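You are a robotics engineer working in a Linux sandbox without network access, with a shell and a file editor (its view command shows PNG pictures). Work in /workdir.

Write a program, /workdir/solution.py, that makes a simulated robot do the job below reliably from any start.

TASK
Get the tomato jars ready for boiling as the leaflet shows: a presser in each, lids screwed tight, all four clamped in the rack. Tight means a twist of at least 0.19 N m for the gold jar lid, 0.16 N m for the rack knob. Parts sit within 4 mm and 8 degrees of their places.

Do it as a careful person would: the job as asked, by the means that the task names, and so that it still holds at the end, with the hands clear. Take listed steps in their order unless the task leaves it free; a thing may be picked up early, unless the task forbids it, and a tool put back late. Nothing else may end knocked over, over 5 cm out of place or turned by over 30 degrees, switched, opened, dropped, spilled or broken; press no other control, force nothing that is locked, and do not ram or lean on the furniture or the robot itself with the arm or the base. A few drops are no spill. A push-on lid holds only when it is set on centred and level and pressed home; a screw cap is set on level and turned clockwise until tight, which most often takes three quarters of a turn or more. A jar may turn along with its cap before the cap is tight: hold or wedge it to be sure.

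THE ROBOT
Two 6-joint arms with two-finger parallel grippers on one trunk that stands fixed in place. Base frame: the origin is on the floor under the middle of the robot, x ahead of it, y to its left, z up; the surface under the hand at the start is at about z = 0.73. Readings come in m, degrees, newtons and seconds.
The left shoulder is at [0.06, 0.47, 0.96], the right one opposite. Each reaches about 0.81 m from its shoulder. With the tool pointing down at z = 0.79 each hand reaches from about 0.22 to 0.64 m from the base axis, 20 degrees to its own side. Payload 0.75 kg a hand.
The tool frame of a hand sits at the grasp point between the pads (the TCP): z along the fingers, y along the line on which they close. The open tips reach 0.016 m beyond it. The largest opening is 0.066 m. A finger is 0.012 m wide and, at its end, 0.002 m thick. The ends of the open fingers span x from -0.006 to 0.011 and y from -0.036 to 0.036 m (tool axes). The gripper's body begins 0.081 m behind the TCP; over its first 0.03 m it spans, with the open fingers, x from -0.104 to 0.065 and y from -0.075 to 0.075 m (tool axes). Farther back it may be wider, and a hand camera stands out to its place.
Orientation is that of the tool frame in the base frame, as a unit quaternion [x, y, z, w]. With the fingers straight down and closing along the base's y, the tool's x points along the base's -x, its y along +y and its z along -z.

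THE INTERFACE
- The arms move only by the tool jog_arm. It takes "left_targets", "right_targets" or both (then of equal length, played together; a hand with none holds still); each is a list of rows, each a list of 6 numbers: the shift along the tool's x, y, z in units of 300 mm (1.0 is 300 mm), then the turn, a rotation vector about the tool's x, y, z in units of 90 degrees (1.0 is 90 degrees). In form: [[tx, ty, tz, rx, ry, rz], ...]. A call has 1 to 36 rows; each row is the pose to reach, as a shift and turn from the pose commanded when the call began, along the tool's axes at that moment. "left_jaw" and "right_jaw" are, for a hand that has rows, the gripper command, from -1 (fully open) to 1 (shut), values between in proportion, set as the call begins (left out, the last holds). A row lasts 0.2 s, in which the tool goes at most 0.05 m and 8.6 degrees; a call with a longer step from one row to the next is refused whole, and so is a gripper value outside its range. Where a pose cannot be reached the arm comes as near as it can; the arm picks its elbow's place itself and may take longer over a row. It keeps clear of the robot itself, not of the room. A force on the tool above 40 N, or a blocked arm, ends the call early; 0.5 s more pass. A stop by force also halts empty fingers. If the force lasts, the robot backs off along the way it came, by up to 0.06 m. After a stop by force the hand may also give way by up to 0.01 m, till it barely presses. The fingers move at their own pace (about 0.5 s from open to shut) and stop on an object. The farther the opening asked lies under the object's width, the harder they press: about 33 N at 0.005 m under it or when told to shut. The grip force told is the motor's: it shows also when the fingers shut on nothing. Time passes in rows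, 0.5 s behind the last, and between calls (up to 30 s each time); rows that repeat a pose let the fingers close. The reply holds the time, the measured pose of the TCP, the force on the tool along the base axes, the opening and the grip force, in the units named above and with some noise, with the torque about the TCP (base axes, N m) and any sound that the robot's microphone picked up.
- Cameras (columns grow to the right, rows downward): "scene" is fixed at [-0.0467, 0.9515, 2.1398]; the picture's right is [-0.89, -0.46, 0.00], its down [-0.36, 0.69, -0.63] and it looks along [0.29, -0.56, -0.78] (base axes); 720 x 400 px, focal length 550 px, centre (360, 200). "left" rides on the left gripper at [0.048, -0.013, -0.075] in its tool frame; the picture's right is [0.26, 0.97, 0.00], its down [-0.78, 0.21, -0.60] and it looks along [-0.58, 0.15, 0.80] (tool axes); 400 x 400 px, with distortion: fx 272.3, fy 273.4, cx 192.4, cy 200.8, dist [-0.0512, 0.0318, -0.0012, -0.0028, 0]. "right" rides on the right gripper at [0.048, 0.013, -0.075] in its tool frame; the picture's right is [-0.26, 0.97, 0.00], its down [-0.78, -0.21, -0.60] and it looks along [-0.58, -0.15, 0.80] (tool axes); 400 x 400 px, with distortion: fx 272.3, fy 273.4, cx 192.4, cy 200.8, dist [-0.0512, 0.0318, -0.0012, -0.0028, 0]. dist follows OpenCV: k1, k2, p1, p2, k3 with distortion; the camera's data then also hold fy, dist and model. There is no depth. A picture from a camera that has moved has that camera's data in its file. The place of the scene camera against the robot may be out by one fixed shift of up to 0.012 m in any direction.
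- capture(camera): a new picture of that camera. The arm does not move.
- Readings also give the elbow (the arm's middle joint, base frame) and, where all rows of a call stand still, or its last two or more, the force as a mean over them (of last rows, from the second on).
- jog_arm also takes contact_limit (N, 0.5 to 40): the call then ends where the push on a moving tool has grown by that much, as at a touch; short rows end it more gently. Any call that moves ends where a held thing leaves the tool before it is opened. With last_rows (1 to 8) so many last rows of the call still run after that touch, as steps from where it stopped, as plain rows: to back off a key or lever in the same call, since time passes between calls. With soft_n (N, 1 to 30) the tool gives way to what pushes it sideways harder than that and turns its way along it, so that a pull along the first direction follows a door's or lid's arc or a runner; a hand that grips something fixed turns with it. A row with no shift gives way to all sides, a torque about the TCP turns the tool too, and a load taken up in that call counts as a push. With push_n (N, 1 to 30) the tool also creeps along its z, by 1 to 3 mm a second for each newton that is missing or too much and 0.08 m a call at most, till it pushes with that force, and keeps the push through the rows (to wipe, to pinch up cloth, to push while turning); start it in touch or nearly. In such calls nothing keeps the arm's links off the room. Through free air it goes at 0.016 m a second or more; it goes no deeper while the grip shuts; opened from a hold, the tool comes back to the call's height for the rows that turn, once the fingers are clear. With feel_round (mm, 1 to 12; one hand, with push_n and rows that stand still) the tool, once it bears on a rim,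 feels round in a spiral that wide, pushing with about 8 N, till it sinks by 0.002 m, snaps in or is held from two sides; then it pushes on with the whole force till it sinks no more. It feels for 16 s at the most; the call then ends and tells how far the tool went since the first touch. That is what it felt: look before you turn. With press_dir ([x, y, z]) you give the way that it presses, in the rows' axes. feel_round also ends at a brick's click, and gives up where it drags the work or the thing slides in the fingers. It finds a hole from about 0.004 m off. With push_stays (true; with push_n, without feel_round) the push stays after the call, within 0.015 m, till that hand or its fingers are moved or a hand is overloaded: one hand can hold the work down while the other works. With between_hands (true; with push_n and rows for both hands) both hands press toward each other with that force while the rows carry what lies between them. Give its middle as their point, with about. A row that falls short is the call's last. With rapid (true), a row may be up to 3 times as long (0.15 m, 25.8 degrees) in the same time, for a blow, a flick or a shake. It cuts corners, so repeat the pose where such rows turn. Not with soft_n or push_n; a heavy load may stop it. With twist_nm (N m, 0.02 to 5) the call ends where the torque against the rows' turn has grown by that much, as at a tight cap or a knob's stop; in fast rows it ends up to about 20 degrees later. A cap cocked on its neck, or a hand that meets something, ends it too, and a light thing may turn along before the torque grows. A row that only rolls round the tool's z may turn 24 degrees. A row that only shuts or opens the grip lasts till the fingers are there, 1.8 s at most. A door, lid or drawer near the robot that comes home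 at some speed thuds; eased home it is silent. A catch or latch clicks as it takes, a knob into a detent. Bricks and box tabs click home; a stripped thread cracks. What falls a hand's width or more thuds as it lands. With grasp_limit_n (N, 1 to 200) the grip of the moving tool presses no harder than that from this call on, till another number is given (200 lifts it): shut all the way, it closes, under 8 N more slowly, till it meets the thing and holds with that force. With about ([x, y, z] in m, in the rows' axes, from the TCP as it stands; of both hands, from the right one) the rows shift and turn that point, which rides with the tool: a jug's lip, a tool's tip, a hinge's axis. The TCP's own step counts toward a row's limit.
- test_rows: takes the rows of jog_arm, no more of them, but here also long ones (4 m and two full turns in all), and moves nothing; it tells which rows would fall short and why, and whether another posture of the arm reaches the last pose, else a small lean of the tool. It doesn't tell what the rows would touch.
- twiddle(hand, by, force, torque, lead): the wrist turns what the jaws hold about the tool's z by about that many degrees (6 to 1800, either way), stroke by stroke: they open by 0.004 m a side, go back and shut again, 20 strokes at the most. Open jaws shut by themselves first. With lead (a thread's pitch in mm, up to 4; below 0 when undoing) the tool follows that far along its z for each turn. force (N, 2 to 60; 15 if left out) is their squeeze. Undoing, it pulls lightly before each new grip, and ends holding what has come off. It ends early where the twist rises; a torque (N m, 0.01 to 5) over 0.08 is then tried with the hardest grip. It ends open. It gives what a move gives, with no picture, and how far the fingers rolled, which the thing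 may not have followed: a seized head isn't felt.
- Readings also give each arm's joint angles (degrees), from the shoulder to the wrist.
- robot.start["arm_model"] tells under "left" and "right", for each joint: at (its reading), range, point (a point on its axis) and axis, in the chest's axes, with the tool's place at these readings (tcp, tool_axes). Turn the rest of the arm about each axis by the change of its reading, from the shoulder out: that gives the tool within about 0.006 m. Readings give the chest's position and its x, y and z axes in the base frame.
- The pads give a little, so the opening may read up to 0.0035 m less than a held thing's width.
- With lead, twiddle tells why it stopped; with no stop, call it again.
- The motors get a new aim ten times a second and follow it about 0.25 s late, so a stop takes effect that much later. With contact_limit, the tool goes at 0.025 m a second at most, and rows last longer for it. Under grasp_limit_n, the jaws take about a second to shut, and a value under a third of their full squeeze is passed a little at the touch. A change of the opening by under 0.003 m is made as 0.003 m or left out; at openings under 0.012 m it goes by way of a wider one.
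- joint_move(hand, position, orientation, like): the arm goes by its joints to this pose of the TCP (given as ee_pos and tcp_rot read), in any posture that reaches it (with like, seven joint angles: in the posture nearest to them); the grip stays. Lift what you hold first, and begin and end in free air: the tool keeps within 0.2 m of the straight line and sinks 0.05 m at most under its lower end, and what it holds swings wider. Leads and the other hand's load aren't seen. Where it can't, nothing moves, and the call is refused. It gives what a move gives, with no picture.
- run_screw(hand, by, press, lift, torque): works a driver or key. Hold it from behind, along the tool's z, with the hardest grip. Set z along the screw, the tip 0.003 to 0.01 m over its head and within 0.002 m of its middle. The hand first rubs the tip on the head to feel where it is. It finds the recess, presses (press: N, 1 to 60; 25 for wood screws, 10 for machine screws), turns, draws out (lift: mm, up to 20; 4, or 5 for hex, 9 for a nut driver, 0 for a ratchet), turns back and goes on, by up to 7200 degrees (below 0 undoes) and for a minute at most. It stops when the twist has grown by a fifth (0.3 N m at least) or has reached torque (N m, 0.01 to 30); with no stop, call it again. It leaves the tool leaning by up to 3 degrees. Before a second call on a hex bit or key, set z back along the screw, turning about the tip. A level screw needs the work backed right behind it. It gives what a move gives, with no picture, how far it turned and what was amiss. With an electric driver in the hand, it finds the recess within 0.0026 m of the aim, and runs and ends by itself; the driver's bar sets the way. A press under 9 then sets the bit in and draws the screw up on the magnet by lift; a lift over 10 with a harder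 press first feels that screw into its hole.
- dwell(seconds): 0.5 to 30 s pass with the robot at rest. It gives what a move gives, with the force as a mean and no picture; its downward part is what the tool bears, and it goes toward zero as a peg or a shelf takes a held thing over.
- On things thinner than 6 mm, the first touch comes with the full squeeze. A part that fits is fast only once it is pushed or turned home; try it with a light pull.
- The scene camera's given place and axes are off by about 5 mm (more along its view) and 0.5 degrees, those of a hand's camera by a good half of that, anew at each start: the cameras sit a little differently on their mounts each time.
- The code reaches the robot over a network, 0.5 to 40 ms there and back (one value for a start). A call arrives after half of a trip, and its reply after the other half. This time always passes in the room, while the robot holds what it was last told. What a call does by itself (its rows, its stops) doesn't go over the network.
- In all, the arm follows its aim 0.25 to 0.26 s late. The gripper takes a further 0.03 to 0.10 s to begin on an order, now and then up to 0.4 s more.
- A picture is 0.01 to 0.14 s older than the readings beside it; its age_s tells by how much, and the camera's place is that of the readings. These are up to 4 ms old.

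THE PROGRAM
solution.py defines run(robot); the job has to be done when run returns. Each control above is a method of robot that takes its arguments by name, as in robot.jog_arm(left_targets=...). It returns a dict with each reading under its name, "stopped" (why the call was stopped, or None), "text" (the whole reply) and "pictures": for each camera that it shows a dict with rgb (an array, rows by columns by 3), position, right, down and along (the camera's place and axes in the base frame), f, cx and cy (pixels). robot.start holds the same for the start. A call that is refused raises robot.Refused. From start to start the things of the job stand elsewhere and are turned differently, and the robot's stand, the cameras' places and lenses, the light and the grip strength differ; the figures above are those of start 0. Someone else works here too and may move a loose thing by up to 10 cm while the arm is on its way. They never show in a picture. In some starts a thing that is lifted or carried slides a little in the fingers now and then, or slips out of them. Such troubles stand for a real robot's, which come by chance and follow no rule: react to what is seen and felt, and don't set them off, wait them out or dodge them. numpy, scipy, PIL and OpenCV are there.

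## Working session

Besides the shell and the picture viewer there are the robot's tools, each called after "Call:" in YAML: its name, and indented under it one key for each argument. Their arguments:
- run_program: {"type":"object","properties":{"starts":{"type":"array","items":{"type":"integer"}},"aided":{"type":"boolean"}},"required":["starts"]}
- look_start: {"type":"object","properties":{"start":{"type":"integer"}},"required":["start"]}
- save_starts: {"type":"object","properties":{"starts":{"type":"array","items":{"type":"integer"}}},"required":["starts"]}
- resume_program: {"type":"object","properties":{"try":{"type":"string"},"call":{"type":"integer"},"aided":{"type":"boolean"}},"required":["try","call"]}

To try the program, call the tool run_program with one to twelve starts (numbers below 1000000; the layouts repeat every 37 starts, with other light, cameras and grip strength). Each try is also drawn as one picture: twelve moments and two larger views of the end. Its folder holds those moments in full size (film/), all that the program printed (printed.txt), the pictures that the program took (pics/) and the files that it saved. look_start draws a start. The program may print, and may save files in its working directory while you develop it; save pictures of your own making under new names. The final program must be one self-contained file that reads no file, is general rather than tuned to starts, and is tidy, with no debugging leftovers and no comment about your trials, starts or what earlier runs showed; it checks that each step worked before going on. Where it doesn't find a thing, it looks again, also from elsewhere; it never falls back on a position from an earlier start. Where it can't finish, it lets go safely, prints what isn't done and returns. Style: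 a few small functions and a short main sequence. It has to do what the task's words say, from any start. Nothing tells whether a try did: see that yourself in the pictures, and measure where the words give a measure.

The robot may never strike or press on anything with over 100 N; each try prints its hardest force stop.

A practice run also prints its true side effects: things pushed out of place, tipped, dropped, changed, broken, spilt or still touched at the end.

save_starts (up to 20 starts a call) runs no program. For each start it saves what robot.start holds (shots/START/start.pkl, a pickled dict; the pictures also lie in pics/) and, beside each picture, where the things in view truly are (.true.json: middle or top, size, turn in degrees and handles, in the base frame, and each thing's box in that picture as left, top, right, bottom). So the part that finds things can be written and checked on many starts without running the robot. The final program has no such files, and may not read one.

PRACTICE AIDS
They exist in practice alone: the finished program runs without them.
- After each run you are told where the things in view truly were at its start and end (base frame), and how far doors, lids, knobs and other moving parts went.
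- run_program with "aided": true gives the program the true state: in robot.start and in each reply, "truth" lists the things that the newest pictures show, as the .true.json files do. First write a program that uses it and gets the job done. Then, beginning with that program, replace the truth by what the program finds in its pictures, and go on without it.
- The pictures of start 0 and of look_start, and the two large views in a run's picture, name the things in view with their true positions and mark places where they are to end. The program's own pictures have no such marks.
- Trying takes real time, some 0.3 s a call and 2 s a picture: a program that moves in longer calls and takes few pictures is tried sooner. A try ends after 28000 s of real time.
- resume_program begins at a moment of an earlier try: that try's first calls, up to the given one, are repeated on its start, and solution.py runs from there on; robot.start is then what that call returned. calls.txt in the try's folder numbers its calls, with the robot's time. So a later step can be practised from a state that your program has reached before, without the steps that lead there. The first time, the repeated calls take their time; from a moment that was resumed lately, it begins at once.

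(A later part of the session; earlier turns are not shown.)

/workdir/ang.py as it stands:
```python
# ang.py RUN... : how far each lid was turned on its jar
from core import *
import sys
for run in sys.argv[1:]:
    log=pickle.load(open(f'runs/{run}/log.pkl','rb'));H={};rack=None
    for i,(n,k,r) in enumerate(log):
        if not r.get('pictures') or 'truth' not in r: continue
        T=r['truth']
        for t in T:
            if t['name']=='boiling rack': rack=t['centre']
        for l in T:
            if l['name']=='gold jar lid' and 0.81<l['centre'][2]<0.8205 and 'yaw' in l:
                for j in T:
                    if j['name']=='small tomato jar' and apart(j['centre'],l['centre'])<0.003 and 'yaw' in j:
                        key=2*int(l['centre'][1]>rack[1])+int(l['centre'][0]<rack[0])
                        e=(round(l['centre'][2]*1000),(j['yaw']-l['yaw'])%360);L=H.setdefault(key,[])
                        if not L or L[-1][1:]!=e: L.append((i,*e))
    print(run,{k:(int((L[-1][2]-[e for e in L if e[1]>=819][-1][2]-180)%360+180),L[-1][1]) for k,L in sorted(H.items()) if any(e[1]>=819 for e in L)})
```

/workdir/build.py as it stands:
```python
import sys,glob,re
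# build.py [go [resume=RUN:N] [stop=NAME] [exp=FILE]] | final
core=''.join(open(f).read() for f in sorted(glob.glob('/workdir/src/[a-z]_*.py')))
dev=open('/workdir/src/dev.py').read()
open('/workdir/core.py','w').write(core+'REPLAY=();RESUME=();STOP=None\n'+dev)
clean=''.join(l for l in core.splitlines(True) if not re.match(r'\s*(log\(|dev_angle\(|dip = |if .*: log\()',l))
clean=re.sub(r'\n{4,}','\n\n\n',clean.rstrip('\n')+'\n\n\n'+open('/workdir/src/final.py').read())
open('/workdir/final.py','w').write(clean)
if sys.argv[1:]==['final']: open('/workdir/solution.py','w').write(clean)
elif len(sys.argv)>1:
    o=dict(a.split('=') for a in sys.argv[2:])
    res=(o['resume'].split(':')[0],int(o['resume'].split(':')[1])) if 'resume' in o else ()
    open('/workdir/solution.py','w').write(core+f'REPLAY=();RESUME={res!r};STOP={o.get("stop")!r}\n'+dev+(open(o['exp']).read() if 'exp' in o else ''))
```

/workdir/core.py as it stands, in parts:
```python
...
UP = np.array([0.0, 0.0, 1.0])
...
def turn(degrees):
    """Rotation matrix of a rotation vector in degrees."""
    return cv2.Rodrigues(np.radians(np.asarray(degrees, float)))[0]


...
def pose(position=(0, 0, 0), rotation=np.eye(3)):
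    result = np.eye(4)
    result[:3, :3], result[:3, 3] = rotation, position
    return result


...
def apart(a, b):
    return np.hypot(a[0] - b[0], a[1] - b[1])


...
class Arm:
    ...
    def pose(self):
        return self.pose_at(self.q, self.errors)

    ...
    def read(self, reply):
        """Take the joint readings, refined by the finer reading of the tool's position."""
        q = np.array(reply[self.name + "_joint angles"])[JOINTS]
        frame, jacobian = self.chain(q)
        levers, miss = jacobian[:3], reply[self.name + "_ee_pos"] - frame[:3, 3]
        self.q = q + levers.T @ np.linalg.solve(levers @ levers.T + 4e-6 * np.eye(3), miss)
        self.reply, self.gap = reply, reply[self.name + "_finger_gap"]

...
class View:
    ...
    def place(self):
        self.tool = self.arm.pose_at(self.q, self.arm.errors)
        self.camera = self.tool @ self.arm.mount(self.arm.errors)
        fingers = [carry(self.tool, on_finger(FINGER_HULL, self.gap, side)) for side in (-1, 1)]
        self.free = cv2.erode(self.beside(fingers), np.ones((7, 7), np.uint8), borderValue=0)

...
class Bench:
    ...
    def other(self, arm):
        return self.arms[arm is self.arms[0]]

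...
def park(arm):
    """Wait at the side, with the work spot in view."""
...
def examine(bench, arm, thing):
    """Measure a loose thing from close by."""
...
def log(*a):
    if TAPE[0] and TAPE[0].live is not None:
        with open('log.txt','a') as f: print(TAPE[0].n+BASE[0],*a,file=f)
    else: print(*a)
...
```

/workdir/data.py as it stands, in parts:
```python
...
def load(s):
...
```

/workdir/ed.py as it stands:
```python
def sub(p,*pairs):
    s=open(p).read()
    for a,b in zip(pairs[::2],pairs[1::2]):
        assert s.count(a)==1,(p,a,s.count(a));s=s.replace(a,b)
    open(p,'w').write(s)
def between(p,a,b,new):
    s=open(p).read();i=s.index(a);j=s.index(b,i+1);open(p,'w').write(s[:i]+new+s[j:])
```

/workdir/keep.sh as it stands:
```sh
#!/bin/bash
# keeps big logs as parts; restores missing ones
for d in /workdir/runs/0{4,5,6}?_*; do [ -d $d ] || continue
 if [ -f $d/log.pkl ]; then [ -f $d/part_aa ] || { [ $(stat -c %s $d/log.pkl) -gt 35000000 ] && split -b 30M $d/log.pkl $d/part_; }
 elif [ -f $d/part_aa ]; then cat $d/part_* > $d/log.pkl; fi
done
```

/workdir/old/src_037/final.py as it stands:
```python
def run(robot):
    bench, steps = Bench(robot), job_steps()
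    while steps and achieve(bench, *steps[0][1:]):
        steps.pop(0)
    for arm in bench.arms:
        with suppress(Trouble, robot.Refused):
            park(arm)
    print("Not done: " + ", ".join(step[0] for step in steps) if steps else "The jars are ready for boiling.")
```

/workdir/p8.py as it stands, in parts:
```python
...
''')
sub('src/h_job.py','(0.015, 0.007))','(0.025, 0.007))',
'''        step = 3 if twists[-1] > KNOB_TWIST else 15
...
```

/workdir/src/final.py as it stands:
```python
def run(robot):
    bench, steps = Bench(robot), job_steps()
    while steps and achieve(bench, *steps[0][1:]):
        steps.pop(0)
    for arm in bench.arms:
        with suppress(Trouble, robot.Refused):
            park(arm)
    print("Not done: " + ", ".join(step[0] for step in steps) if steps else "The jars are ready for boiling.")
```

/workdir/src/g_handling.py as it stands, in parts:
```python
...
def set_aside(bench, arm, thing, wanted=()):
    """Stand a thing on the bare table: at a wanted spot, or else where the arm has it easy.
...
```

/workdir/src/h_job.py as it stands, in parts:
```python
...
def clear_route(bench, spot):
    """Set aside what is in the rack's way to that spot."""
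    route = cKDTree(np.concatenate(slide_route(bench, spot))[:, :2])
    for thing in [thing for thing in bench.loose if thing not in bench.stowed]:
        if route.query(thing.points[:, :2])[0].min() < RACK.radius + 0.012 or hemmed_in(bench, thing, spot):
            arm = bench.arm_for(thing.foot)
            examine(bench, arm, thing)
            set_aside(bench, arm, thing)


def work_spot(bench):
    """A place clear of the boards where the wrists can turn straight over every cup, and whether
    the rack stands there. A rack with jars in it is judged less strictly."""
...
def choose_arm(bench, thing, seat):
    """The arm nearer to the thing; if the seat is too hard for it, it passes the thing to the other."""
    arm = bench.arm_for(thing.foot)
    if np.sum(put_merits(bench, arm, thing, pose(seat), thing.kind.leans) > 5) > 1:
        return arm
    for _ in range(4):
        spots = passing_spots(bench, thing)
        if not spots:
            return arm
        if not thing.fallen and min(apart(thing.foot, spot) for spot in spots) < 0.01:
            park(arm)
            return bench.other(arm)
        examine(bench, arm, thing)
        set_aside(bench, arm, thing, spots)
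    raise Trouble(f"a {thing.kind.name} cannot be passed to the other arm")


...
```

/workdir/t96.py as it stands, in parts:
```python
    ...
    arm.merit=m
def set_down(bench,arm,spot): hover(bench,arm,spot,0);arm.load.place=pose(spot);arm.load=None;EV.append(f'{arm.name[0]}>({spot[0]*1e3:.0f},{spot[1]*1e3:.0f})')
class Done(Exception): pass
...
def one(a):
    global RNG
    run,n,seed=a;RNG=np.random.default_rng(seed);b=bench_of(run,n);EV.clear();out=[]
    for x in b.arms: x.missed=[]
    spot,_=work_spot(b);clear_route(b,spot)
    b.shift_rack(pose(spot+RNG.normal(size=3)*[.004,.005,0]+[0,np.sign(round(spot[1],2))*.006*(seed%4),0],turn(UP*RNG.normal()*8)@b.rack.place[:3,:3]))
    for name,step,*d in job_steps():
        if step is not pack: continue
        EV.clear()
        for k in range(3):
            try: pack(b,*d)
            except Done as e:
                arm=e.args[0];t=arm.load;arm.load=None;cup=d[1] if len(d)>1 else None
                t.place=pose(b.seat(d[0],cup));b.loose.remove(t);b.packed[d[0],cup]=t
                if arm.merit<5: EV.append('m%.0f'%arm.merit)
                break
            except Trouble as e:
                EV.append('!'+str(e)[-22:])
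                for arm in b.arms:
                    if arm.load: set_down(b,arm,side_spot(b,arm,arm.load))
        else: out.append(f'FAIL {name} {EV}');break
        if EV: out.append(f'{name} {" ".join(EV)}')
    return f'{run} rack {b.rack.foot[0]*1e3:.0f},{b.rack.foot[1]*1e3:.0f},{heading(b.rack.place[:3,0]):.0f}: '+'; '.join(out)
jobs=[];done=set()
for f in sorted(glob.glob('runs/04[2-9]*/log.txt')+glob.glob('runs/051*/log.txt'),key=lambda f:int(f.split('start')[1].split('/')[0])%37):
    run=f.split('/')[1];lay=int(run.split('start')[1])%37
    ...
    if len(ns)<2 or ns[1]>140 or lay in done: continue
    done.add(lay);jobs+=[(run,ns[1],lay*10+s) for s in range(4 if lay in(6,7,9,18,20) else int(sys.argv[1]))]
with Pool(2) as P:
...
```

```bash
cd /workdir && python - <<'E'
from ed import *
sub('src/h_job.py','''        if not thing.fallen and min(apart(thing.foot, spot) for spot in spots) < 0.01:
            park(arm)
            return bench.other(arm)
        examine(bench, arm, thing)
        set_aside(bench, arm, thing, spots)
''','''        examine(bench, arm, thing)
        set_aside(bench, arm, thing, spots)
        if not thing.fallen and min(apart(thing.foot, spot) for spot in spots) < 0.01:
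            park(arm)
            return bench.other(arm)
''')
sub('t96.py',"glob.glob('runs/051*/log.txt')","glob.glob('runs/05[13]*/log.txt')",
 "turn(UP*RNG.normal()*8)@b.rack.place[:3,:3]","turn(UP*RNG.uniform(-60,30))",
 "range(4 if lay in(6,7,9,18,20)","range(8 if lay in(6,7,9,18,20)",
 "arm.load.place=pose(spot);","arm.load.place=pose(spot+RNG.normal(size=3)*[.002,.002,0]);")
E
python build.py && nproc && time python t96.py 0
```

```text
2
045_start43 rack 298,-48,29: jar 2 l>(462,-22)
045_start43 rack 300,-57,30: jar 2 l>(462,-22)
045_start43 rack 298,-65,-34: jar 1 l>(250,94); presser 1 l>(450,-14)
045_start43 rack 305,-52,-15: jar 1 l>(248,104)
045_start43 rack 300,-47,-31: jar 1 l>(248,112)
045_start43 rack 298,-51,-6: jar 1 l>(248,108)
045_start43 rack 304,-61,-4: jar 1 l>(248,96)
045_start43 rack 300,-64,-33: jar 1 l>(254,96)
048_start44 rack 302,-77,27: jar 2 l>(252,82)
048_start44 rack 302,-75,-3: jar 1 l>(248,82); presser 1 l>(450,-16)
048_start44 rack 298,-60,-50: jar 1 l>(462,-24)
048_start44 rack 298,-62,29: jar 2 l>(460,-24); jar 4 m-1
048_start44 rack 303,-71,0: jar 1 l>(248,86); jar 2 l>(248,86); presser 1 l>(452,-16)
048_start44 rack 298,-76,2: jar 1 l>(252,84); jar 2 l>(252,84); presser 1 l>(450,-16)
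048_start44 rack 300,-51,5: jar 1 l>(464,-24)
048_start44 rack 304,-69,-30: jar 1 l>(248,88); presser 1 l>(452,-16)
049_start83 rack 309,81,-48: lid 4 r>(470,42)
049_start83 rack 303,81,-43: lid 4 r>(464,42)
049_start83 rack 304,65,-46: 
049_start83 rack 307,73,28: lid 3 r>(500,42)
049_start83 rack 303,75,-15: 
049_start83 rack 305,87,-37: lid 4 r>(466,42)
049_start83 rack 308,63,13: lid 3 r>(500,42)
049_start83 rack 299,77,25: lid 3 r>(500,42)
048_start55 rack 304,-58,-41: jar 1 l>(250,100)
048_start55 rack 300,-66,-6: jar 1 l>(248,92); presser 1 l>(454,-18)
048_start55 rack 300,-60,-33: jar 1 l>(248,98)
048_start55 rack 307,-71,-53: jar 1 l>(250,86); presser 1 l>(500,-20)
048_start55 rack 300,-49,5: jar 1 l>(250,110)
048_start55 rack 308,-59,-25: jar 1 l>(252,98); presser 1 m1
048_start55 rack 301,-67,5: jar 1 l>(254,92); jar 2 l>(254,92)
048_start55 rack 302,-62,-33: jar 1 l>(252,96); presser 1 m-3
042_start20 rack 303,-46,-44: jar 1 l>(250,112)
042_start20 rack 310,-53,-7: jar 1 l>(250,102)
042_start20 rack 309,-60,2: jar 1 l>(250,96)
042_start20 rack 300,-64,-39: jar 1 l>(254,96)
042_start20 rack 306,-43,-40: jar 1 l>(250,114)
042_start20 rack 301,-41,-43: jar 1 l>(250,118)
042_start20 rack 305,-56,-31: jar 1 l>(248,100)
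042_start20 rack 304,-70,-8: jar 1 l>(250,88); presser 1 l>(454,-18)
real	8m47.839s
user	16m55.630s
sys	0m2.783s
```

```bash
cd /workdir && python build.py go
```

```text
(no output)
```

Call:
run_program:
  starts: [157,194,231,192,203,205]
  aided: true

```text
start 157: the program ran to its end; ended at 2125 s after 1194 calls; force stops 1, the hardest at 45 N; side effects: none; picture: runs/054_start157/film.png
truly, at the start (base frame, m): boiling rack middle [0.48, 0.105, 0.794], turned -90.0 degrees; small tomato jar middle [0.499, 0.288, 0.779], turned -167.0 degrees; jar presser middle [0.369, 0.275, 0.745], turned -83.0 degrees; small tomato jar middle [0.511, 0.427, 0.779], turned 68.0 degrees; jar presser middle [0.339, 0.335, 0.738], turned 94.0 degrees; small tomato jar middle [0.605, 0.46, 0.779], turned 154.0 degrees; jar presser middle [0.376, 0.487, 0.746], turned 87.0 degrees; small tomato jar middle [0.613, 0.363, 0.779], turned 87.0 degrees; jar presser middle [0.294, 0.415, 0.738], turned -28.0 degrees; clamp plate middle [0.592, -0.099, 0.748], turned -88.0 degrees; gold jar lid middle [0.388, -0.243, 0.744], turned -83.0 degrees; gold jar lid middle [0.208, -0.056, 0.736], turned -27.0 degrees; gold jar lid middle [0.593, -0.248, 0.744], turned 67.0 degrees; gold jar lid middle [0.483, -0.114, 0.744], turned -158.0 degrees; rack knob middle [0.469, -0.244, 0.748], turned -88.0 degrees; tomato jar board middle [0.515, 0.365, 0.734], turned -90.0 degrees
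truly, at the end (base frame, m): boiling rack middle [0.3, 0.053, 0.794], turned -74.0 degrees; small tomato jar middle [0.268, -0.002, 0.778], turned 22.0 degrees; small tomato jar middle [0.358, 0.021, 0.778], turned -110.0 degrees; jar presser middle [0.268, -0.004, 0.807], turned -68.0 degrees; small tomato jar middle [0.333, 0.11, 0.778], turned -10.0 degrees; small tomato jar middle [0.245, 0.084, 0.778], turned -125.0 degrees; clamp plate middle [0.301, 0.053, 0.832], turned -55.0 degrees; gold jar lid middle [0.268, -0.002, 0.815], turned -173.0 degrees; gold jar lid middle [0.358, 0.021, 0.815], turned -21.0 degrees; gold jar lid middle [0.245, 0.084, 0.815], turned -22.0 degrees; gold jar lid middle [0.333, 0.11, 0.815], turned 105.0 degrees; rack knob middle [0.3, 0.053, 0.852], turned -49.0 degrees; tomato jar board middle [0.515, 0.365, 0.734], turned -90.0 degrees; jar lid board middle [0.516, -0.157, 0.734], turned -88.0 degrees
Trouble: the rack is not where it was slid to
Lid 1 is tight at 0.26 N m.
Lid 2 is tight at 0.35 N m.
Lid 3 is tight at 0.30 N m.
Lid 4 is tight at 0.23 N m.
The knob is tight at 0.33 N m.

start 194: the program ran to its end; ended at 1994 s after 1106 calls; force stops 2, the hardest at 43 N; side effects: none; picture: runs/054_start194/film.png
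truly, at the start (base frame, m): boiling rack middle [0.48, 0.105, 0.794], turned -90.0 degrees; small tomato jar middle [0.499, 0.288, 0.779], turned -167.0 degrees; jar presser middle [0.369, 0.275, 0.745], turned -83.0 degrees; small tomato jar middle [0.511, 0.427, 0.779], turned 68.0 degrees; jar presser middle [0.339, 0.334, 0.738], turned 94.0 degrees; small tomato jar middle [0.605, 0.46, 0.779], turned 154.0 degrees; jar presser middle [0.376, 0.487, 0.746], turned 87.0 degrees; small tomato jar middle [0.613, 0.363, 0.779], turned 87.0 degrees; jar presser middle [0.294, 0.415, 0.738], turned -28.0 degrees; clamp plate middle [0.592, -0.099, 0.748], turned -88.0 degrees; gold jar lid middle [0.388, -0.243, 0.744], turned -83.0 degrees; gold jar lid middle [0.208, -0.056, 0.736], turned -27.0 degrees; gold jar lid middle [0.592, -0.248, 0.744], turned 67.0 degrees; gold jar lid middle [0.483, -0.115, 0.744], turned -158.0 degrees; rack knob middle [0.469, -0.244, 0.748], turned -88.0 degrees; jar lid board middle [0.515, -0.157, 0.734], turned -88.0 degrees
truly, at the end (base frame, m): boiling rack middle [0.304, 0.057, 0.794], turned -84.0 degrees; small tomato jar middle [0.264, 0.006, 0.778], turned 5.0 degrees; small tomato jar middle [0.355, 0.015, 0.778], turned -83.0 degrees; small tomato jar middle [0.343, 0.107, 0.778], turned -19.0 degrees; small tomato jar middle [0.255, 0.097, 0.778], turned -99.0 degrees; clamp plate middle [0.304, 0.057, 0.832], turned -54.0 degrees; gold jar lid middle [0.264, 0.006, 0.815], turned -173.0 degrees; gold jar lid middle [0.355, 0.015, 0.815], turned -35.0 degrees; gold jar lid middle [0.255, 0.097, 0.815], turned 18.0 degrees; gold jar lid middle [0.343, 0.107, 0.815], turned 102.0 degrees; rack knob middle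 [0.304, 0.057, 0.852], turned -52.0 degrees; tomato jar board middle [0.515, 0.365, 0.734], turned -90.0 degrees; jar lid board middle [0.515, -0.157, 0.734], turned -88.0 degrees
Lid 1 is tight at 0.25 N m.
Lid 2 is tight at 0.24 N m.
Lid 3 is tight at 0.30 N m.
Lid 4 is tight at 0.27 N m.
The knob is tight at 0.28 N m.

start 231: the program ran to its end; ended at 2260 s after 1243 calls; force stops 0; side effects: none; picture: runs/054_start231/film.png
truly, at the start (base frame, m): boiling rack middle [0.48, 0.105, 0.794], turned -90.0 degrees; small tomato jar middle [0.499, 0.288, 0.779], turned -167.0 degrees; jar presser middle [0.369, 0.275, 0.745], turned -83.0 degrees; small tomato jar middle [0.511, 0.427, 0.779], turned 68.0 degrees; jar presser middle [0.339, 0.335, 0.738], turned 94.0 degrees; small tomato jar middle [0.605, 0.46, 0.779], turned 154.0 degrees; jar presser middle [0.376, 0.487, 0.746], turned 87.0 degrees; small tomato jar middle [0.613, 0.363, 0.779], turned 87.0 degrees; jar presser middle [0.294, 0.415, 0.738], turned -28.0 degrees; clamp plate middle [0.592, -0.099, 0.748], turned -88.0 degrees; gold jar lid middle [0.388, -0.243, 0.744], turned -83.0 degrees; gold jar lid middle [0.208, -0.056, 0.736], turned -27.0 degrees; gold jar lid middle [0.593, -0.248, 0.744], turned 67.0 degrees; gold jar lid middle [0.483, -0.114, 0.744], turned -158.0 degrees; rack knob middle [0.469, -0.244, 0.748], turned -88.0 degrees; tomato jar board middle [0.515, 0.365, 0.734], turned -90.0 degrees
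truly, at the end (base frame, m): boiling rack middle [0.303, 0.056, 0.794], turned -86.0 degrees; small tomato jar middle [0.262, 0.007, 0.778], turned -4.0 degrees; small tomato jar middle [0.354, 0.014, 0.778], turned -112.0 degrees; small tomato jar middle [0.347, 0.106, 0.778], turned -18.0 degrees; small tomato jar middle [0.255, 0.098, 0.778], turned -98.0 degrees; clamp plate middle [0.303, 0.056, 0.832], turned 35.0 degrees; gold jar lid middle [0.262, 0.007, 0.815], turned -174.0 degrees; gold jar lid middle [0.354, 0.014, 0.815], turned -55.0 degrees; gold jar lid middle [0.255, 0.098, 0.815], turned 27.0 degrees; gold jar lid middle [0.347, 0.106, 0.815], turned 103.0 degrees; rack knob middle [0.303, 0.056, 0.852], turned -52.0 degrees; tomato jar board middle [0.515, 0.365, 0.734], turned -90.0 degrees; jar lid board middle [0.516, -0.157, 0.734], turned -88.0 degrees
Lid 1 is tight at 0.27 N m.
Lid 2 is tight at 0.23 N m.
Lid 3 is tight at 0.24 N m.
Lid 4 is tight at 0.23 N m.
Trouble: a clamp plate does not go into its seat
Trouble: a clamp plate does not go into its seat
The knob is tight at 0.29 N m.

start 192: the program ran to its end; ended at 2164 s after 1231 calls; force stops 0; side effects: none; picture: runs/054_start192/film.png
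truly, at the start (base frame, m): boiling rack middle [0.42, -0.098, 0.794], turned 180.0 degrees; small tomato jar middle [0.464, 0.08, 0.779], turned -90.0 degrees; jar presser middle [0.373, 0.067, 0.746], turned -143.0 degrees; small tomato jar middle [0.5, 0.251, 0.779], turned 179.0 degrees; jar presser middle [0.391, 0.131, 0.746], turned -90.0 degrees; small tomato jar middle [0.578, 0.07, 0.779], turned 56.0 degrees; jar presser middle [0.278, 0.279, 0.738], turned -92.0 degrees; small tomato jar middle [0.602, 0.201, 0.779], turned -17.0 degrees; jar presser middle [0.273, 0.17, 0.738], turned -64.0 degrees; clamp plate middle [0.594, -0.3, 0.748], turned -90.0 degrees; gold jar lid middle [0.405, -0.27, 0.744], turned -90.0 degrees; gold jar lid middle [0.262, -0.326, 0.736], turned -141.0 degrees; gold jar lid middle [0.487, -0.27, 0.744], turned -90.0 degrees; gold jar lid middle [0.536, -0.456, 0.744], turned 169.0 degrees; rack knob middle [0.465, -0.44, 0.748], turned -90.0 degrees; tomato jar board middle [0.504, 0.165, 0.734], turned -90.0 degrees
truly, at the end (base frame, m): boiling rack middle [0.306, -0.061, 0.794], turned -179.0 degrees; small tomato jar middle [0.26, -0.107, 0.778], turned -112.0 degrees; jar presser middle [0.258, -0.013, 0.807], turned 105.0 degrees; small tomato jar middle [0.352, -0.105, 0.778], turned 48.0 degrees; small tomato jar middle [0.259, -0.014, 0.778], turned -128.0 degrees; small tomato jar middle [0.351, -0.013, 0.778], turned 136.0 degrees; clamp plate middle [0.307, -0.061, 0.832], turned -50.0 degrees; gold jar lid middle [0.26, -0.107, 0.815], turned -180.0 degrees; gold jar lid middle [0.352, -0.105, 0.815], turned 96.0 degrees; gold jar lid middle [0.351, -0.013, 0.815], turned -179.0 degrees; gold jar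 lid middle [0.259, -0.014, 0.815], turned 126.0 degrees; rack knob middle [0.306, -0.061, 0.852], turned -39.0 degrees; tomato jar board middle [0.504, 0.165, 0.734], turned -90.0 degrees; jar lid board middle [0.515, -0.355, 0.734], turned -90.0 degrees; orange t-shirt middle [0.627, 0.458, 0.767], its own corners (two of the hem, then the upper outer ends) [[0.559, 0.456, 0.738], [0.615, 0.46, 0.737], [0.659, 0.363, 0.737], [0.572, 0.535, 0.737]], the middle of its top edge [0.73, 0.447, 0.738], 21% lying open; small wash basket middle [0.63, 0.448, 0.763], turned -90.0 degrees
Trouble: the left arm was stopped: stopped in row 5 (left hand): the held thing left the tool; the commanded pose is now the measured one
Trouble: a lid is no longer where it was
Lid 1 is tight at 0.25 N m.
Lid 2 is tight at 0.26 N m.
Lid 3 is tight at 0.27 N m.
Lid 4 is tight at 0.26 N m.
The knob is tight at 0.33 N m.

start 203: the program ran to its end; ended at 1980 s after 1131 calls; force stops 1, the hardest at 40 N; side effects: none; picture: runs/054_start203/film.png
truly, at the start (base frame, m): boiling rack middle [0.48, -0.095, 0.794], turned -90.0 degrees; small tomato jar middle [0.47, 0.057, 0.779], turned -9.0 degrees; jar presser middle [0.382, 0.097, 0.746], turned 159.0 degrees; small tomato jar middle [0.475, 0.18, 0.779], turned -90.0 degrees; jar presser middle [0.313, 0.29, 0.738], turned 56.0 degrees; small tomato jar middle [0.565, 0.08, 0.779], turned -90.0 degrees; jar presser middle [0.407, 0.231, 0.746], turned -88.0 degrees; small tomato jar middle [0.604, 0.17, 0.779], turned -69.0 degrees; jar presser middle [0.332, 0.209, 0.738], turned -65.0 degrees; clamp plate middle [0.593, -0.29, 0.748], turned -88.0 degrees; gold jar lid middle [0.38, -0.463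, 0.742], turned -136.0 degrees; gold jar lid middle [0.363, -0.363, 0.742], turned 113.0 degrees; gold jar lid middle [0.485, -0.264, 0.744], turned -88.0 degrees; gold jar lid middle [0.558, -0.419, 0.744], turned -100.0 degrees; rack knob middle [0.47, -0.435, 0.748], turned -88.0 degrees; jar lid board middle [0.516, -0.348, 0.734], turned -88.0 degrees
truly, at the end (base frame, m): boiling rack middle [0.304, -0.054, 0.794], turned -96.0 degrees; small tomato jar middle [0.254, -0.093, 0.778], turned -115.0 degrees; small tomato jar middle [0.346, -0.102, 0.778], turned 70.0 degrees; small tomato jar middle [0.263, -0.002, 0.778], turned 92.0 degrees; jar presser middle [0.354, -0.013, 0.807], turned 135.0 degrees; small tomato jar middle [0.355, -0.014, 0.778], turned 111.0 degrees; clamp plate middle [0.305, -0.053, 0.832], turned -50.0 degrees; gold jar lid middle [0.254, -0.093, 0.815], turned 165.0 degrees; gold jar lid middle [0.346, -0.102, 0.815], turned 52.0 degrees; gold jar lid middle [0.355, -0.014, 0.815], turned -175.0 degrees; gold jar lid middle [0.263, -0.002, 0.815], turned -158.0 degrees; rack knob middle [0.304, -0.054, 0.852], turned -32.0 degrees; jar lid board middle [0.516, -0.348, 0.734], turned -88.0 degrees; tomato jar board middle [0.515, 0.165, 0.734], turned -90.0 degrees; orange t-shirt middle [0.627, 0.458, 0.767], its own corners (two of the hem, then the upper outer ends) [[0.559, 0.456, 0.738], [0.615, 0.46, 0.737], [0.659, 0.363, 0.737], [0.572, 0.535, 0.737]], the middle of its top edge [0.73, 0.447, 0.738], 21% lying open
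Lid 1 is tight at 0.23 N m.
Lid 2 is tight at 0.28 N m.
Lid 3 is tight at 0.27 N m.
Lid 4 is tight at 0.28 N m.
The knob is tight at 0.31 N m.

start 205: the program ran to its end; ended at 2130 s after 1200 calls; force stops 2, the hardest at 42 N; side effects: none; picture: runs/054_start205/film.png
truly, at the start (base frame, m): boiling rack middle [0.433, -0.091, 0.794], turned -92.0 degrees; small tomato jar middle [0.475, 0.08, 0.779], turned -90.0 degrees; jar presser middle [0.402, 0.063, 0.746], turned -90.0 degrees; small tomato jar middle [0.559, 0.164, 0.779], turned 157.0 degrees; jar presser middle [0.386, 0.203, 0.746], turned 133.0 degrees; small tomato jar middle [0.606, 0.064, 0.779], turned -44.0 degrees; jar presser middle [0.301, 0.242, 0.738], turned -157.0 degrees; small tomato jar middle [0.527, 0.264, 0.779], turned 21.0 degrees; jar presser middle [0.402, 0.267, 0.746], turned -90.0 degrees; clamp plate middle [0.594, -0.3, 0.748], turned -90.0 degrees; gold jar lid middle [0.387, -0.481, 0.742], turned 24.0 degrees; gold jar lid middle [0.36, -0.371, 0.741], turned -85.0 degrees; gold jar lid middle [0.487, -0.27, 0.744], turned -90.0 degrees; gold jar lid middle [0.491, -0.36, 0.744], turned -90.0 degrees; rack knob middle [0.465, -0.44, 0.748], turned -90.0 degrees; tomato jar board middle [0.515, 0.165, 0.734], turned -90.0 degrees
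truly, at the end (base frame, m): boiling rack middle [0.299, -0.048, 0.794], turned -93.0 degrees; small tomato jar middle [0.251, -0.09, 0.778], turned 157.0 degrees; jar presser middle [0.253, 0.002, 0.807], turned 123.0 degrees; small tomato jar middle [0.348, -0.006, 0.778], turned -19.0 degrees; small tomato jar middle [0.253, 0.001, 0.778], turned 134.0 degrees; small tomato jar middle [0.343, -0.094, 0.778], turned -122.0 degrees; clamp plate middle [0.298, -0.047, 0.832], turned -42.0 degrees; gold jar lid middle [0.251, -0.09, 0.815], turned -35.0 degrees; gold jar lid middle [0.343, -0.094, 0.815], turned -145.0 degrees; gold jar lid middle [0.253, 0.001, 0.815], turned -150.0 degrees; gold jar lid middle [0.348, -0.006, 0.815], turned -172.0 degrees; rack knob middle [0.299, -0.048, 0.852], turned 1.0 degrees; jar lid board middle [0.515, -0.355, 0.734], turned -90.0 degrees; tomato jar board middle [0.515, 0.165, 0.734], turned -90.0 degrees; orange t-shirt middle [0.627, 0.458, 0.767], its own corners (two of the hem, then the upper outer ends) [[0.559, 0.456, 0.738], [0.615, 0.46, 0.737], [0.659, 0.363, 0.737], [0.572, 0.535, 0.737]], the middle of its top edge [0.73, 0.447, 0.738], 21% lying open
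Lid 1 is tight at 0.28 N m.
Lid 2 is tight at 0.24 N m.
Lid 3 is tight at 0.26 N m.
Lid 4 is tight at 0.27 N m.
Trouble: a knob does not go into its seat
The knob is tight at 0.33 N m.
```

```bash
cd /workdir && bash keep.sh; python ang.py 054_start157 054_start194 054_start231 054_start192 054_start203 054_start205; awk '/== pack \[.clamp/{f=1} /== pack \[.knob/{f=0} f' runs/054_start231/log.txt; awk '/== pack \[.knob/{f=1} /== tighten_knob/{f=0} f' runs/054_start205/log.txt;  awk '/== pack \[.lid., 2/{f=1} /== pack \[.lid., 3/{f=0} f' runs/054_start157/log.txt
```

```text
054_start157 {0: (351, 815), 1: (360, 815), 2: (351, 815), 3: (351, 815)}
054_start194 {0: (353, 815), 1: (350, 815), 2: (352, 815), 3: (351, 815)}
054_start231 {0: (351, 815), 1: (353, 815), 2: (352, 815), 3: (352, 815)}
054_start192 {0: (353, 815), 1: (356, 815), 2: (352, 815), 3: (355, 815)}
054_start203 {0: (351, 815), 1: (352, 815), 2: (351, 815), 3: (354, 815)}
054_start205 {0: (356, 815), 1: (354, 815), 2: (354, 815), 3: (352, 815)}
766 == pack ['clamp plate']
771 rack [301.98  58.84] 0.87
775   fit clamp plate [592.78 -93.13 738.64] 0.1 0.96 0.9
775   plan [25.91 32.  ]
778   fit clamp plate [592.79 -92.87 738.47] 0.1 0.95 0.91
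782   gripped 23.0 [4.28 0.14 9.38]
786   held [-0.35 -0.09  0.41 -0.11 -0.26 -0.  ] 0.95
787   watch [0.23 0.41 0.01] 0.94
788   over [-0.2  -0.12 40.31]
789   caught [302.49  60.83 855.2 ]
791   held [ 1.78 -0.01 -2.04 -0.16  8.46 -0.  ] 0.84
791 TROUBLE a clamp plate does not go into its seat
796   held [0.01 0.02 0.19 0.02 0.37 0.  ] 0.88
835 rack [301.93  58.66] 0.88
835 survey [('c', 287, -270), ('k', 471, -242)]
835 == pack ['clamp plate']
839 rack [302.16  58.86] 0.88
843   fit clamp plate [ 288.16 -269.74  729.9 ] 0.2 0.92 0.9
843   plan [27.74 12.  ]
846   fit clamp plate [ 287.85 -269.62  730.02] 0.1 0.95 0.89
851   gripped 23.0 [3.22 0.04 9.33]
856   held [-0.19 -0.02 -0.06  0.07 -0.27 -0.  ] 0.9
857   watch [ 0.35  0.39 -0.01] 0.95
862   over [-0.2   0.31 40.84]
863   caught [304.14  64.09 857.56]
865   held [ 1.   -0.06 -0.95 -0.38  9.47  0.  ] 0.93
865 TROUBLE a clamp plate does not go into its seat
873   held [ 0.04  0.03  0.13  0.1  -0.02 -0.  ] 0.91
913 rack [301.96  58.62] 0.88
913 survey [('c', 290, -276), ('k', 471, -242)]
913 == pack ['clamp plate']
917 rack [302.19  58.84] 0.86
921   fit clamp plate [ 291.01 -276.38  729.96] 0.4 0.93 0.93
921   plan [27.72 12.  ]
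924   fit clamp plate [ 290.81 -276.55  730.1 ] 0.1 0.95 0.9
928   gripped 22.7 [ 2.73 -0.03  9.29]
932   held [-0.08  0.01 -0.13  0.22 -0.04  0.  ] 0.9
933   watch [-0.04  0.17 -0.1 ] 0.95
941   over [-0.01 -0.39 40.95]
943   down [ 0.86 -0.29  0.15] [-0.2, -0.6, 6.0]
949 rack [302.39  59.16] 0.65
949   fit clamp plate [302.35  58.87 821.5 ] 0.3 0.84 0.95
949 done clamp plate 367s
837 == pack ['knob']
841   fit knob [ 470.37 -439.2   739.18] 2.4 0.9 0.99
841   plan [29.88  0.  ]
844   fit knob [ 470.06 -438.56  738.82] 0.3 0.85 0.96
848   gripped 34.4 [ 2.76 -0.03  7.87]
852   held [-0.73 -0.39  0.97  0.44 -0.85 -0.  ] 0.83
853   watch [ 0.39 -1.82  0.54] 0.85
854   over [ 0.24 -0.14 10.61]
855   caught [306.37 -39.65 855.58]
857   held [ 2.45  0.04  0.01 -2.66 24.92 -0.  ] 0.8
857 TROUBLE a knob does not go into its seat
863   held [-0.05  0.01  0.22 -0.54  0.32  0.  ] 0.82
904 rack [304.02 -44.52] 0.81
904 survey [('k', 302, -275)]
904 == pack ['knob']
908 rack [304.26 -43.37] 0.84
912   fit knob [ 303.13 -274.47  728.93] 1.9 0.88 0.97
912   plan [29.92  0.  ]
918   fit knob [ 302.33 -273.86  728.83] 0.2 0.85 0.92
923   gripped 33.8 [ 3.82 -0.01  8.18]
927   held [-0.79 -0.4   0.07  0.06 -1.06 -0.  ] 0.82
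928   watch [ 1.   -1.13  0.86] 0.91
930   over [-0.24 -0.73 11.64]
931   down [ 0.65  0.56 -1.89] [4.4, 7.4, 7.7]
937 rack [304.05 -43.22] 0.81
937   fit knob [304.45 -43.59 850.  ] 0.4 0.78 0.95
937 done knob 185s
461 == pack ['lid', 2]
465   fit lid [ 484.77 -109.65  739.05] 1.0 0.92 0.98
465   plan [25.28 24.  ]
472   fit lid [ 484.48 -109.5   738.78] 0.4 0.87 0.77
476   gripped 55.0 [ 3.91  0.05 10.7 ]
481   held [-0.85 -0.08 -0.4  -0.15  0.09 -0.  ] 0.87
482   watch [ 0.64  0.39 -0.37] 0.9
486   over [0.1  0.04 9.3 ]
488   held [ 0.2   0.11 -0.07 -0.37  0.56 -0.  ] 0.88
488   seated [ 0.27 -0.01  1.44] 0.3 true [ 0.  0. -0.] tilt 0 jar z 0.778 tilt 0
494 rack [300.5  55.6] 0.93
494   fit lid [332.94 113.13 813.57] 0.7 0.95 0.95
494 done lid 3 61s
```

```bash
cd /workdir && cat > t99.py <<'E'
import glob,re,collections
S=collections.defaultdict(lambda:[0,0,0])
for f in sorted(glob.glob('runs/04[2-9]*/log.txt')+glob.glob('runs/05[134]*/log.txt')):
    kind=None;seq=collections.defaultdict(str);L=open(f).read().split('\n')
    for i,l in enumerate(L):
        m=re.search(r"== pack \['([a-z ]+)'",l)
        if m: kind=m[1]
        if '== tighten_knob' in l: kind='knob'
        if '  over' in l and kind!='lid':
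            S[kind][0]+=1
            c='caught' in L[i+1];t=c and any('TROUBLE' in x for x in L[i+2:i+4])
            S[kind][1]+=c;S[kind][2]+=t;seq[kind]+='X' if t else 'c' if c else '.'
    if any(set(v)-{'.'} for v in seq.values()): print(f.split('/')[1],dict(seq))
print(dict(S))
E
python t99.py
```

```text
044_start51 {'jar': '.c..', 'presser': '....', 'clamp plate': 'c', 'knob': '.'}
044_start57 {'jar': '....', 'presser': '....', 'clamp plate': 'c', 'knob': '.'}
044_start59 {'jar': '....', 'presser': '....', 'clamp plate': 'c', 'knob': '.'}
044_start7 {'jar': '....', 'presser': '....', 'clamp plate': '.', 'knob': 'X.'}
045_start37 {'jar': '.c...', 'presser': '....', 'clamp plate': '.', 'knob': '.'}
045_start39 {'jar': '....', 'presser': 'X....', 'clamp plate': '.', 'knob': '.'}
045_start43 {'jar': '...X.', 'presser': '....', 'clamp plate': '.', 'knob': '.'}
045_start46 {'jar': 'c...', 'presser': '....', 'clamp plate': 'c', 'knob': '.'}
045_start54 {'jar': '....', 'presser': 'X....'}
046_start39 {'jar': '....', 'presser': '....', 'clamp plate': 'c', 'knob': '.'}
046_start41 {'jar': '....', 'presser': '..c.', 'clamp plate': 'c', 'knob': '.'}
046_start47 {'jar': '....', 'presser': '....', 'clamp plate': 'c', 'knob': '.'}
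046_start49 {'jar': '....', 'presser': 'c...', 'clamp plate': '.', 'knob': '.'}
046_start54 {'jar': '....', 'presser': '....', 'clamp plate': 'c', 'knob': '.'}
048_start38 {'jar': '....', 'presser': '.c..', 'clamp plate': 'c', 'knob': 'c'}
048_start82 {'jar': '.c..', 'presser': '....', 'clamp plate': '.', 'knob': '.'}
049_start78 {'jar': '....', 'presser': 'c...', 'clamp plate': '.', 'knob': '.'}
049_start79 {'jar': '....', 'presser': '....', 'clamp plate': 'c', 'knob': '.'}
049_start87 {'jar': '....', 'presser': '....', 'clamp plate': '.', 'knob': 'c'}
049_start95 {'jar': '....', 'presser': '...c', 'clamp plate': '.', 'knob': '.'}
049_start97 {'jar': '.c..', 'presser': '.c..', 'clamp plate': '.', 'knob': '.'}
049_start98 {'jar': '....', 'presser': '....', 'clamp plate': 'c', 'knob': '.'}
051_start118 {'jar': 'c...', 'presser': '.c..', 'clamp plate': '.', 'knob': '.'}
051_start120 {'jar': '....', 'presser': '.c......'}
051_start129 {'jar': '....', 'presser': '....', 'clamp plate': 'c', 'knob': '.'}
051_start131 {'jar': '.c.c.', 'presser': '....', 'clamp plate': '.', 'knob': '.'}
051_start133 {'jar': '....', 'presser': '.c..', 'clamp plate': '.', 'knob': '.'}
051_start83 {'jar': 'c...', 'presser': 'c...', 'clamp plate': '.', 'knob': '.'}
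053_start154 {'jar': '..X..', 'presser': '....', 'clamp plate': '.', 'knob': '.'}
053_start155 {'jar': '....', 'presser': 'c...', 'clamp plate': '.', 'knob': '.'}
053_start168 {'jar': '.c..', 'presser': '....', 'clamp plate': '.', 'knob': '.'}
053_start172 {'jar': '....', 'presser': '....', 'clamp plate': 'c', 'knob': '.'}
053_start174 {'jar': '....', 'presser': '....', 'clamp plate': 'c', 'knob': '.'}
054_start205 {'jar': '....', 'presser': '....', 'clamp plate': '.', 'knob': 'X.'}
054_start231 {'jar': '....', 'presser': '....', 'clamp plate': 'XX.', 'knob': '.'}
{'jar': [284, 12, 2], 'presser': [287, 13, 2], 'clamp plate': [63, 16, 2], 'knob': [63, 4, 2]}
```

```bash
cd /workdir && python build.py go resume=053_start157:485
```

```text
(no output)
```

Call:
resume_program:
  try: "053_start157"
  call: 485
  aided: true

```text
start 157: the program ran to its end; ended at 2238 s after 775 calls; force stops 2, the hardest at 43 N; side effects: none; picture: runs/055_start157/film.png
truly, at the start (base frame, m): boiling rack middle [0.48, 0.105, 0.794], turned -90.0 degrees; small tomato jar middle [0.499, 0.288, 0.779], turned -167.0 degrees; jar presser middle [0.369, 0.275, 0.745], turned -83.0 degrees; small tomato jar middle [0.511, 0.427, 0.779], turned 68.0 degrees; jar presser middle [0.339, 0.335, 0.738], turned 94.0 degrees; small tomato jar middle [0.605, 0.46, 0.779], turned 154.0 degrees; jar presser middle [0.376, 0.487, 0.746], turned 87.0 degrees; small tomato jar middle [0.613, 0.363, 0.779], turned 87.0 degrees; jar presser middle [0.294, 0.415, 0.738], turned -28.0 degrees; clamp plate middle [0.592, -0.099, 0.748], turned -88.0 degrees; gold jar lid middle [0.388, -0.243, 0.744], turned -83.0 degrees; gold jar lid middle [0.208, -0.056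, 0.736], turned -27.0 degrees; gold jar lid middle [0.593, -0.248, 0.744], turned 67.0 degrees; gold jar lid middle [0.483, -0.114, 0.744], turned -158.0 degrees; rack knob middle [0.469, -0.244, 0.748], turned -88.0 degrees; tomato jar board middle [0.515, 0.365, 0.734], turned -90.0 degrees
truly, at the end (base frame, m): boiling rack middle [0.31, 0.065, 0.794], turned -77.0 degrees; small tomato jar middle [0.277, 0.009, 0.778], turned 6.0 degrees; small tomato jar middle [0.364, 0.031, 0.778], turned -147.0 degrees; small tomato jar middle [0.343, 0.12, 0.778], turned -16.0 degrees; small tomato jar middle [0.254, 0.1, 0.778], turned -153.0 degrees; clamp plate middle [0.311, 0.065, 0.832], turned -55.0 degrees; gold jar lid middle [0.277, 0.009, 0.815], turned -172.0 degrees; gold jar lid middle [0.364, 0.031, 0.815], turned -162.0 degrees; gold jar lid middle [0.254, 0.1, 0.815], turned -93.0 degrees; gold jar lid middle [0.343, 0.12, 0.815], turned 108.0 degrees; rack knob middle [0.31, 0.065, 0.852], turned -48.0 degrees; tomato jar board middle [0.515, 0.365, 0.734], turned -90.0 degrees; jar lid board middle [0.516, -0.157, 0.734], turned -88.0 degrees
Lid 1 is tight at 0.28 N m.
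Lid 2 is tight at 0.28 N m.
Lid 3 is tight at 0.23 N m.
Lid 4 is tight at 0.24 N m.
The knob is tight at 0.26 N m.
```

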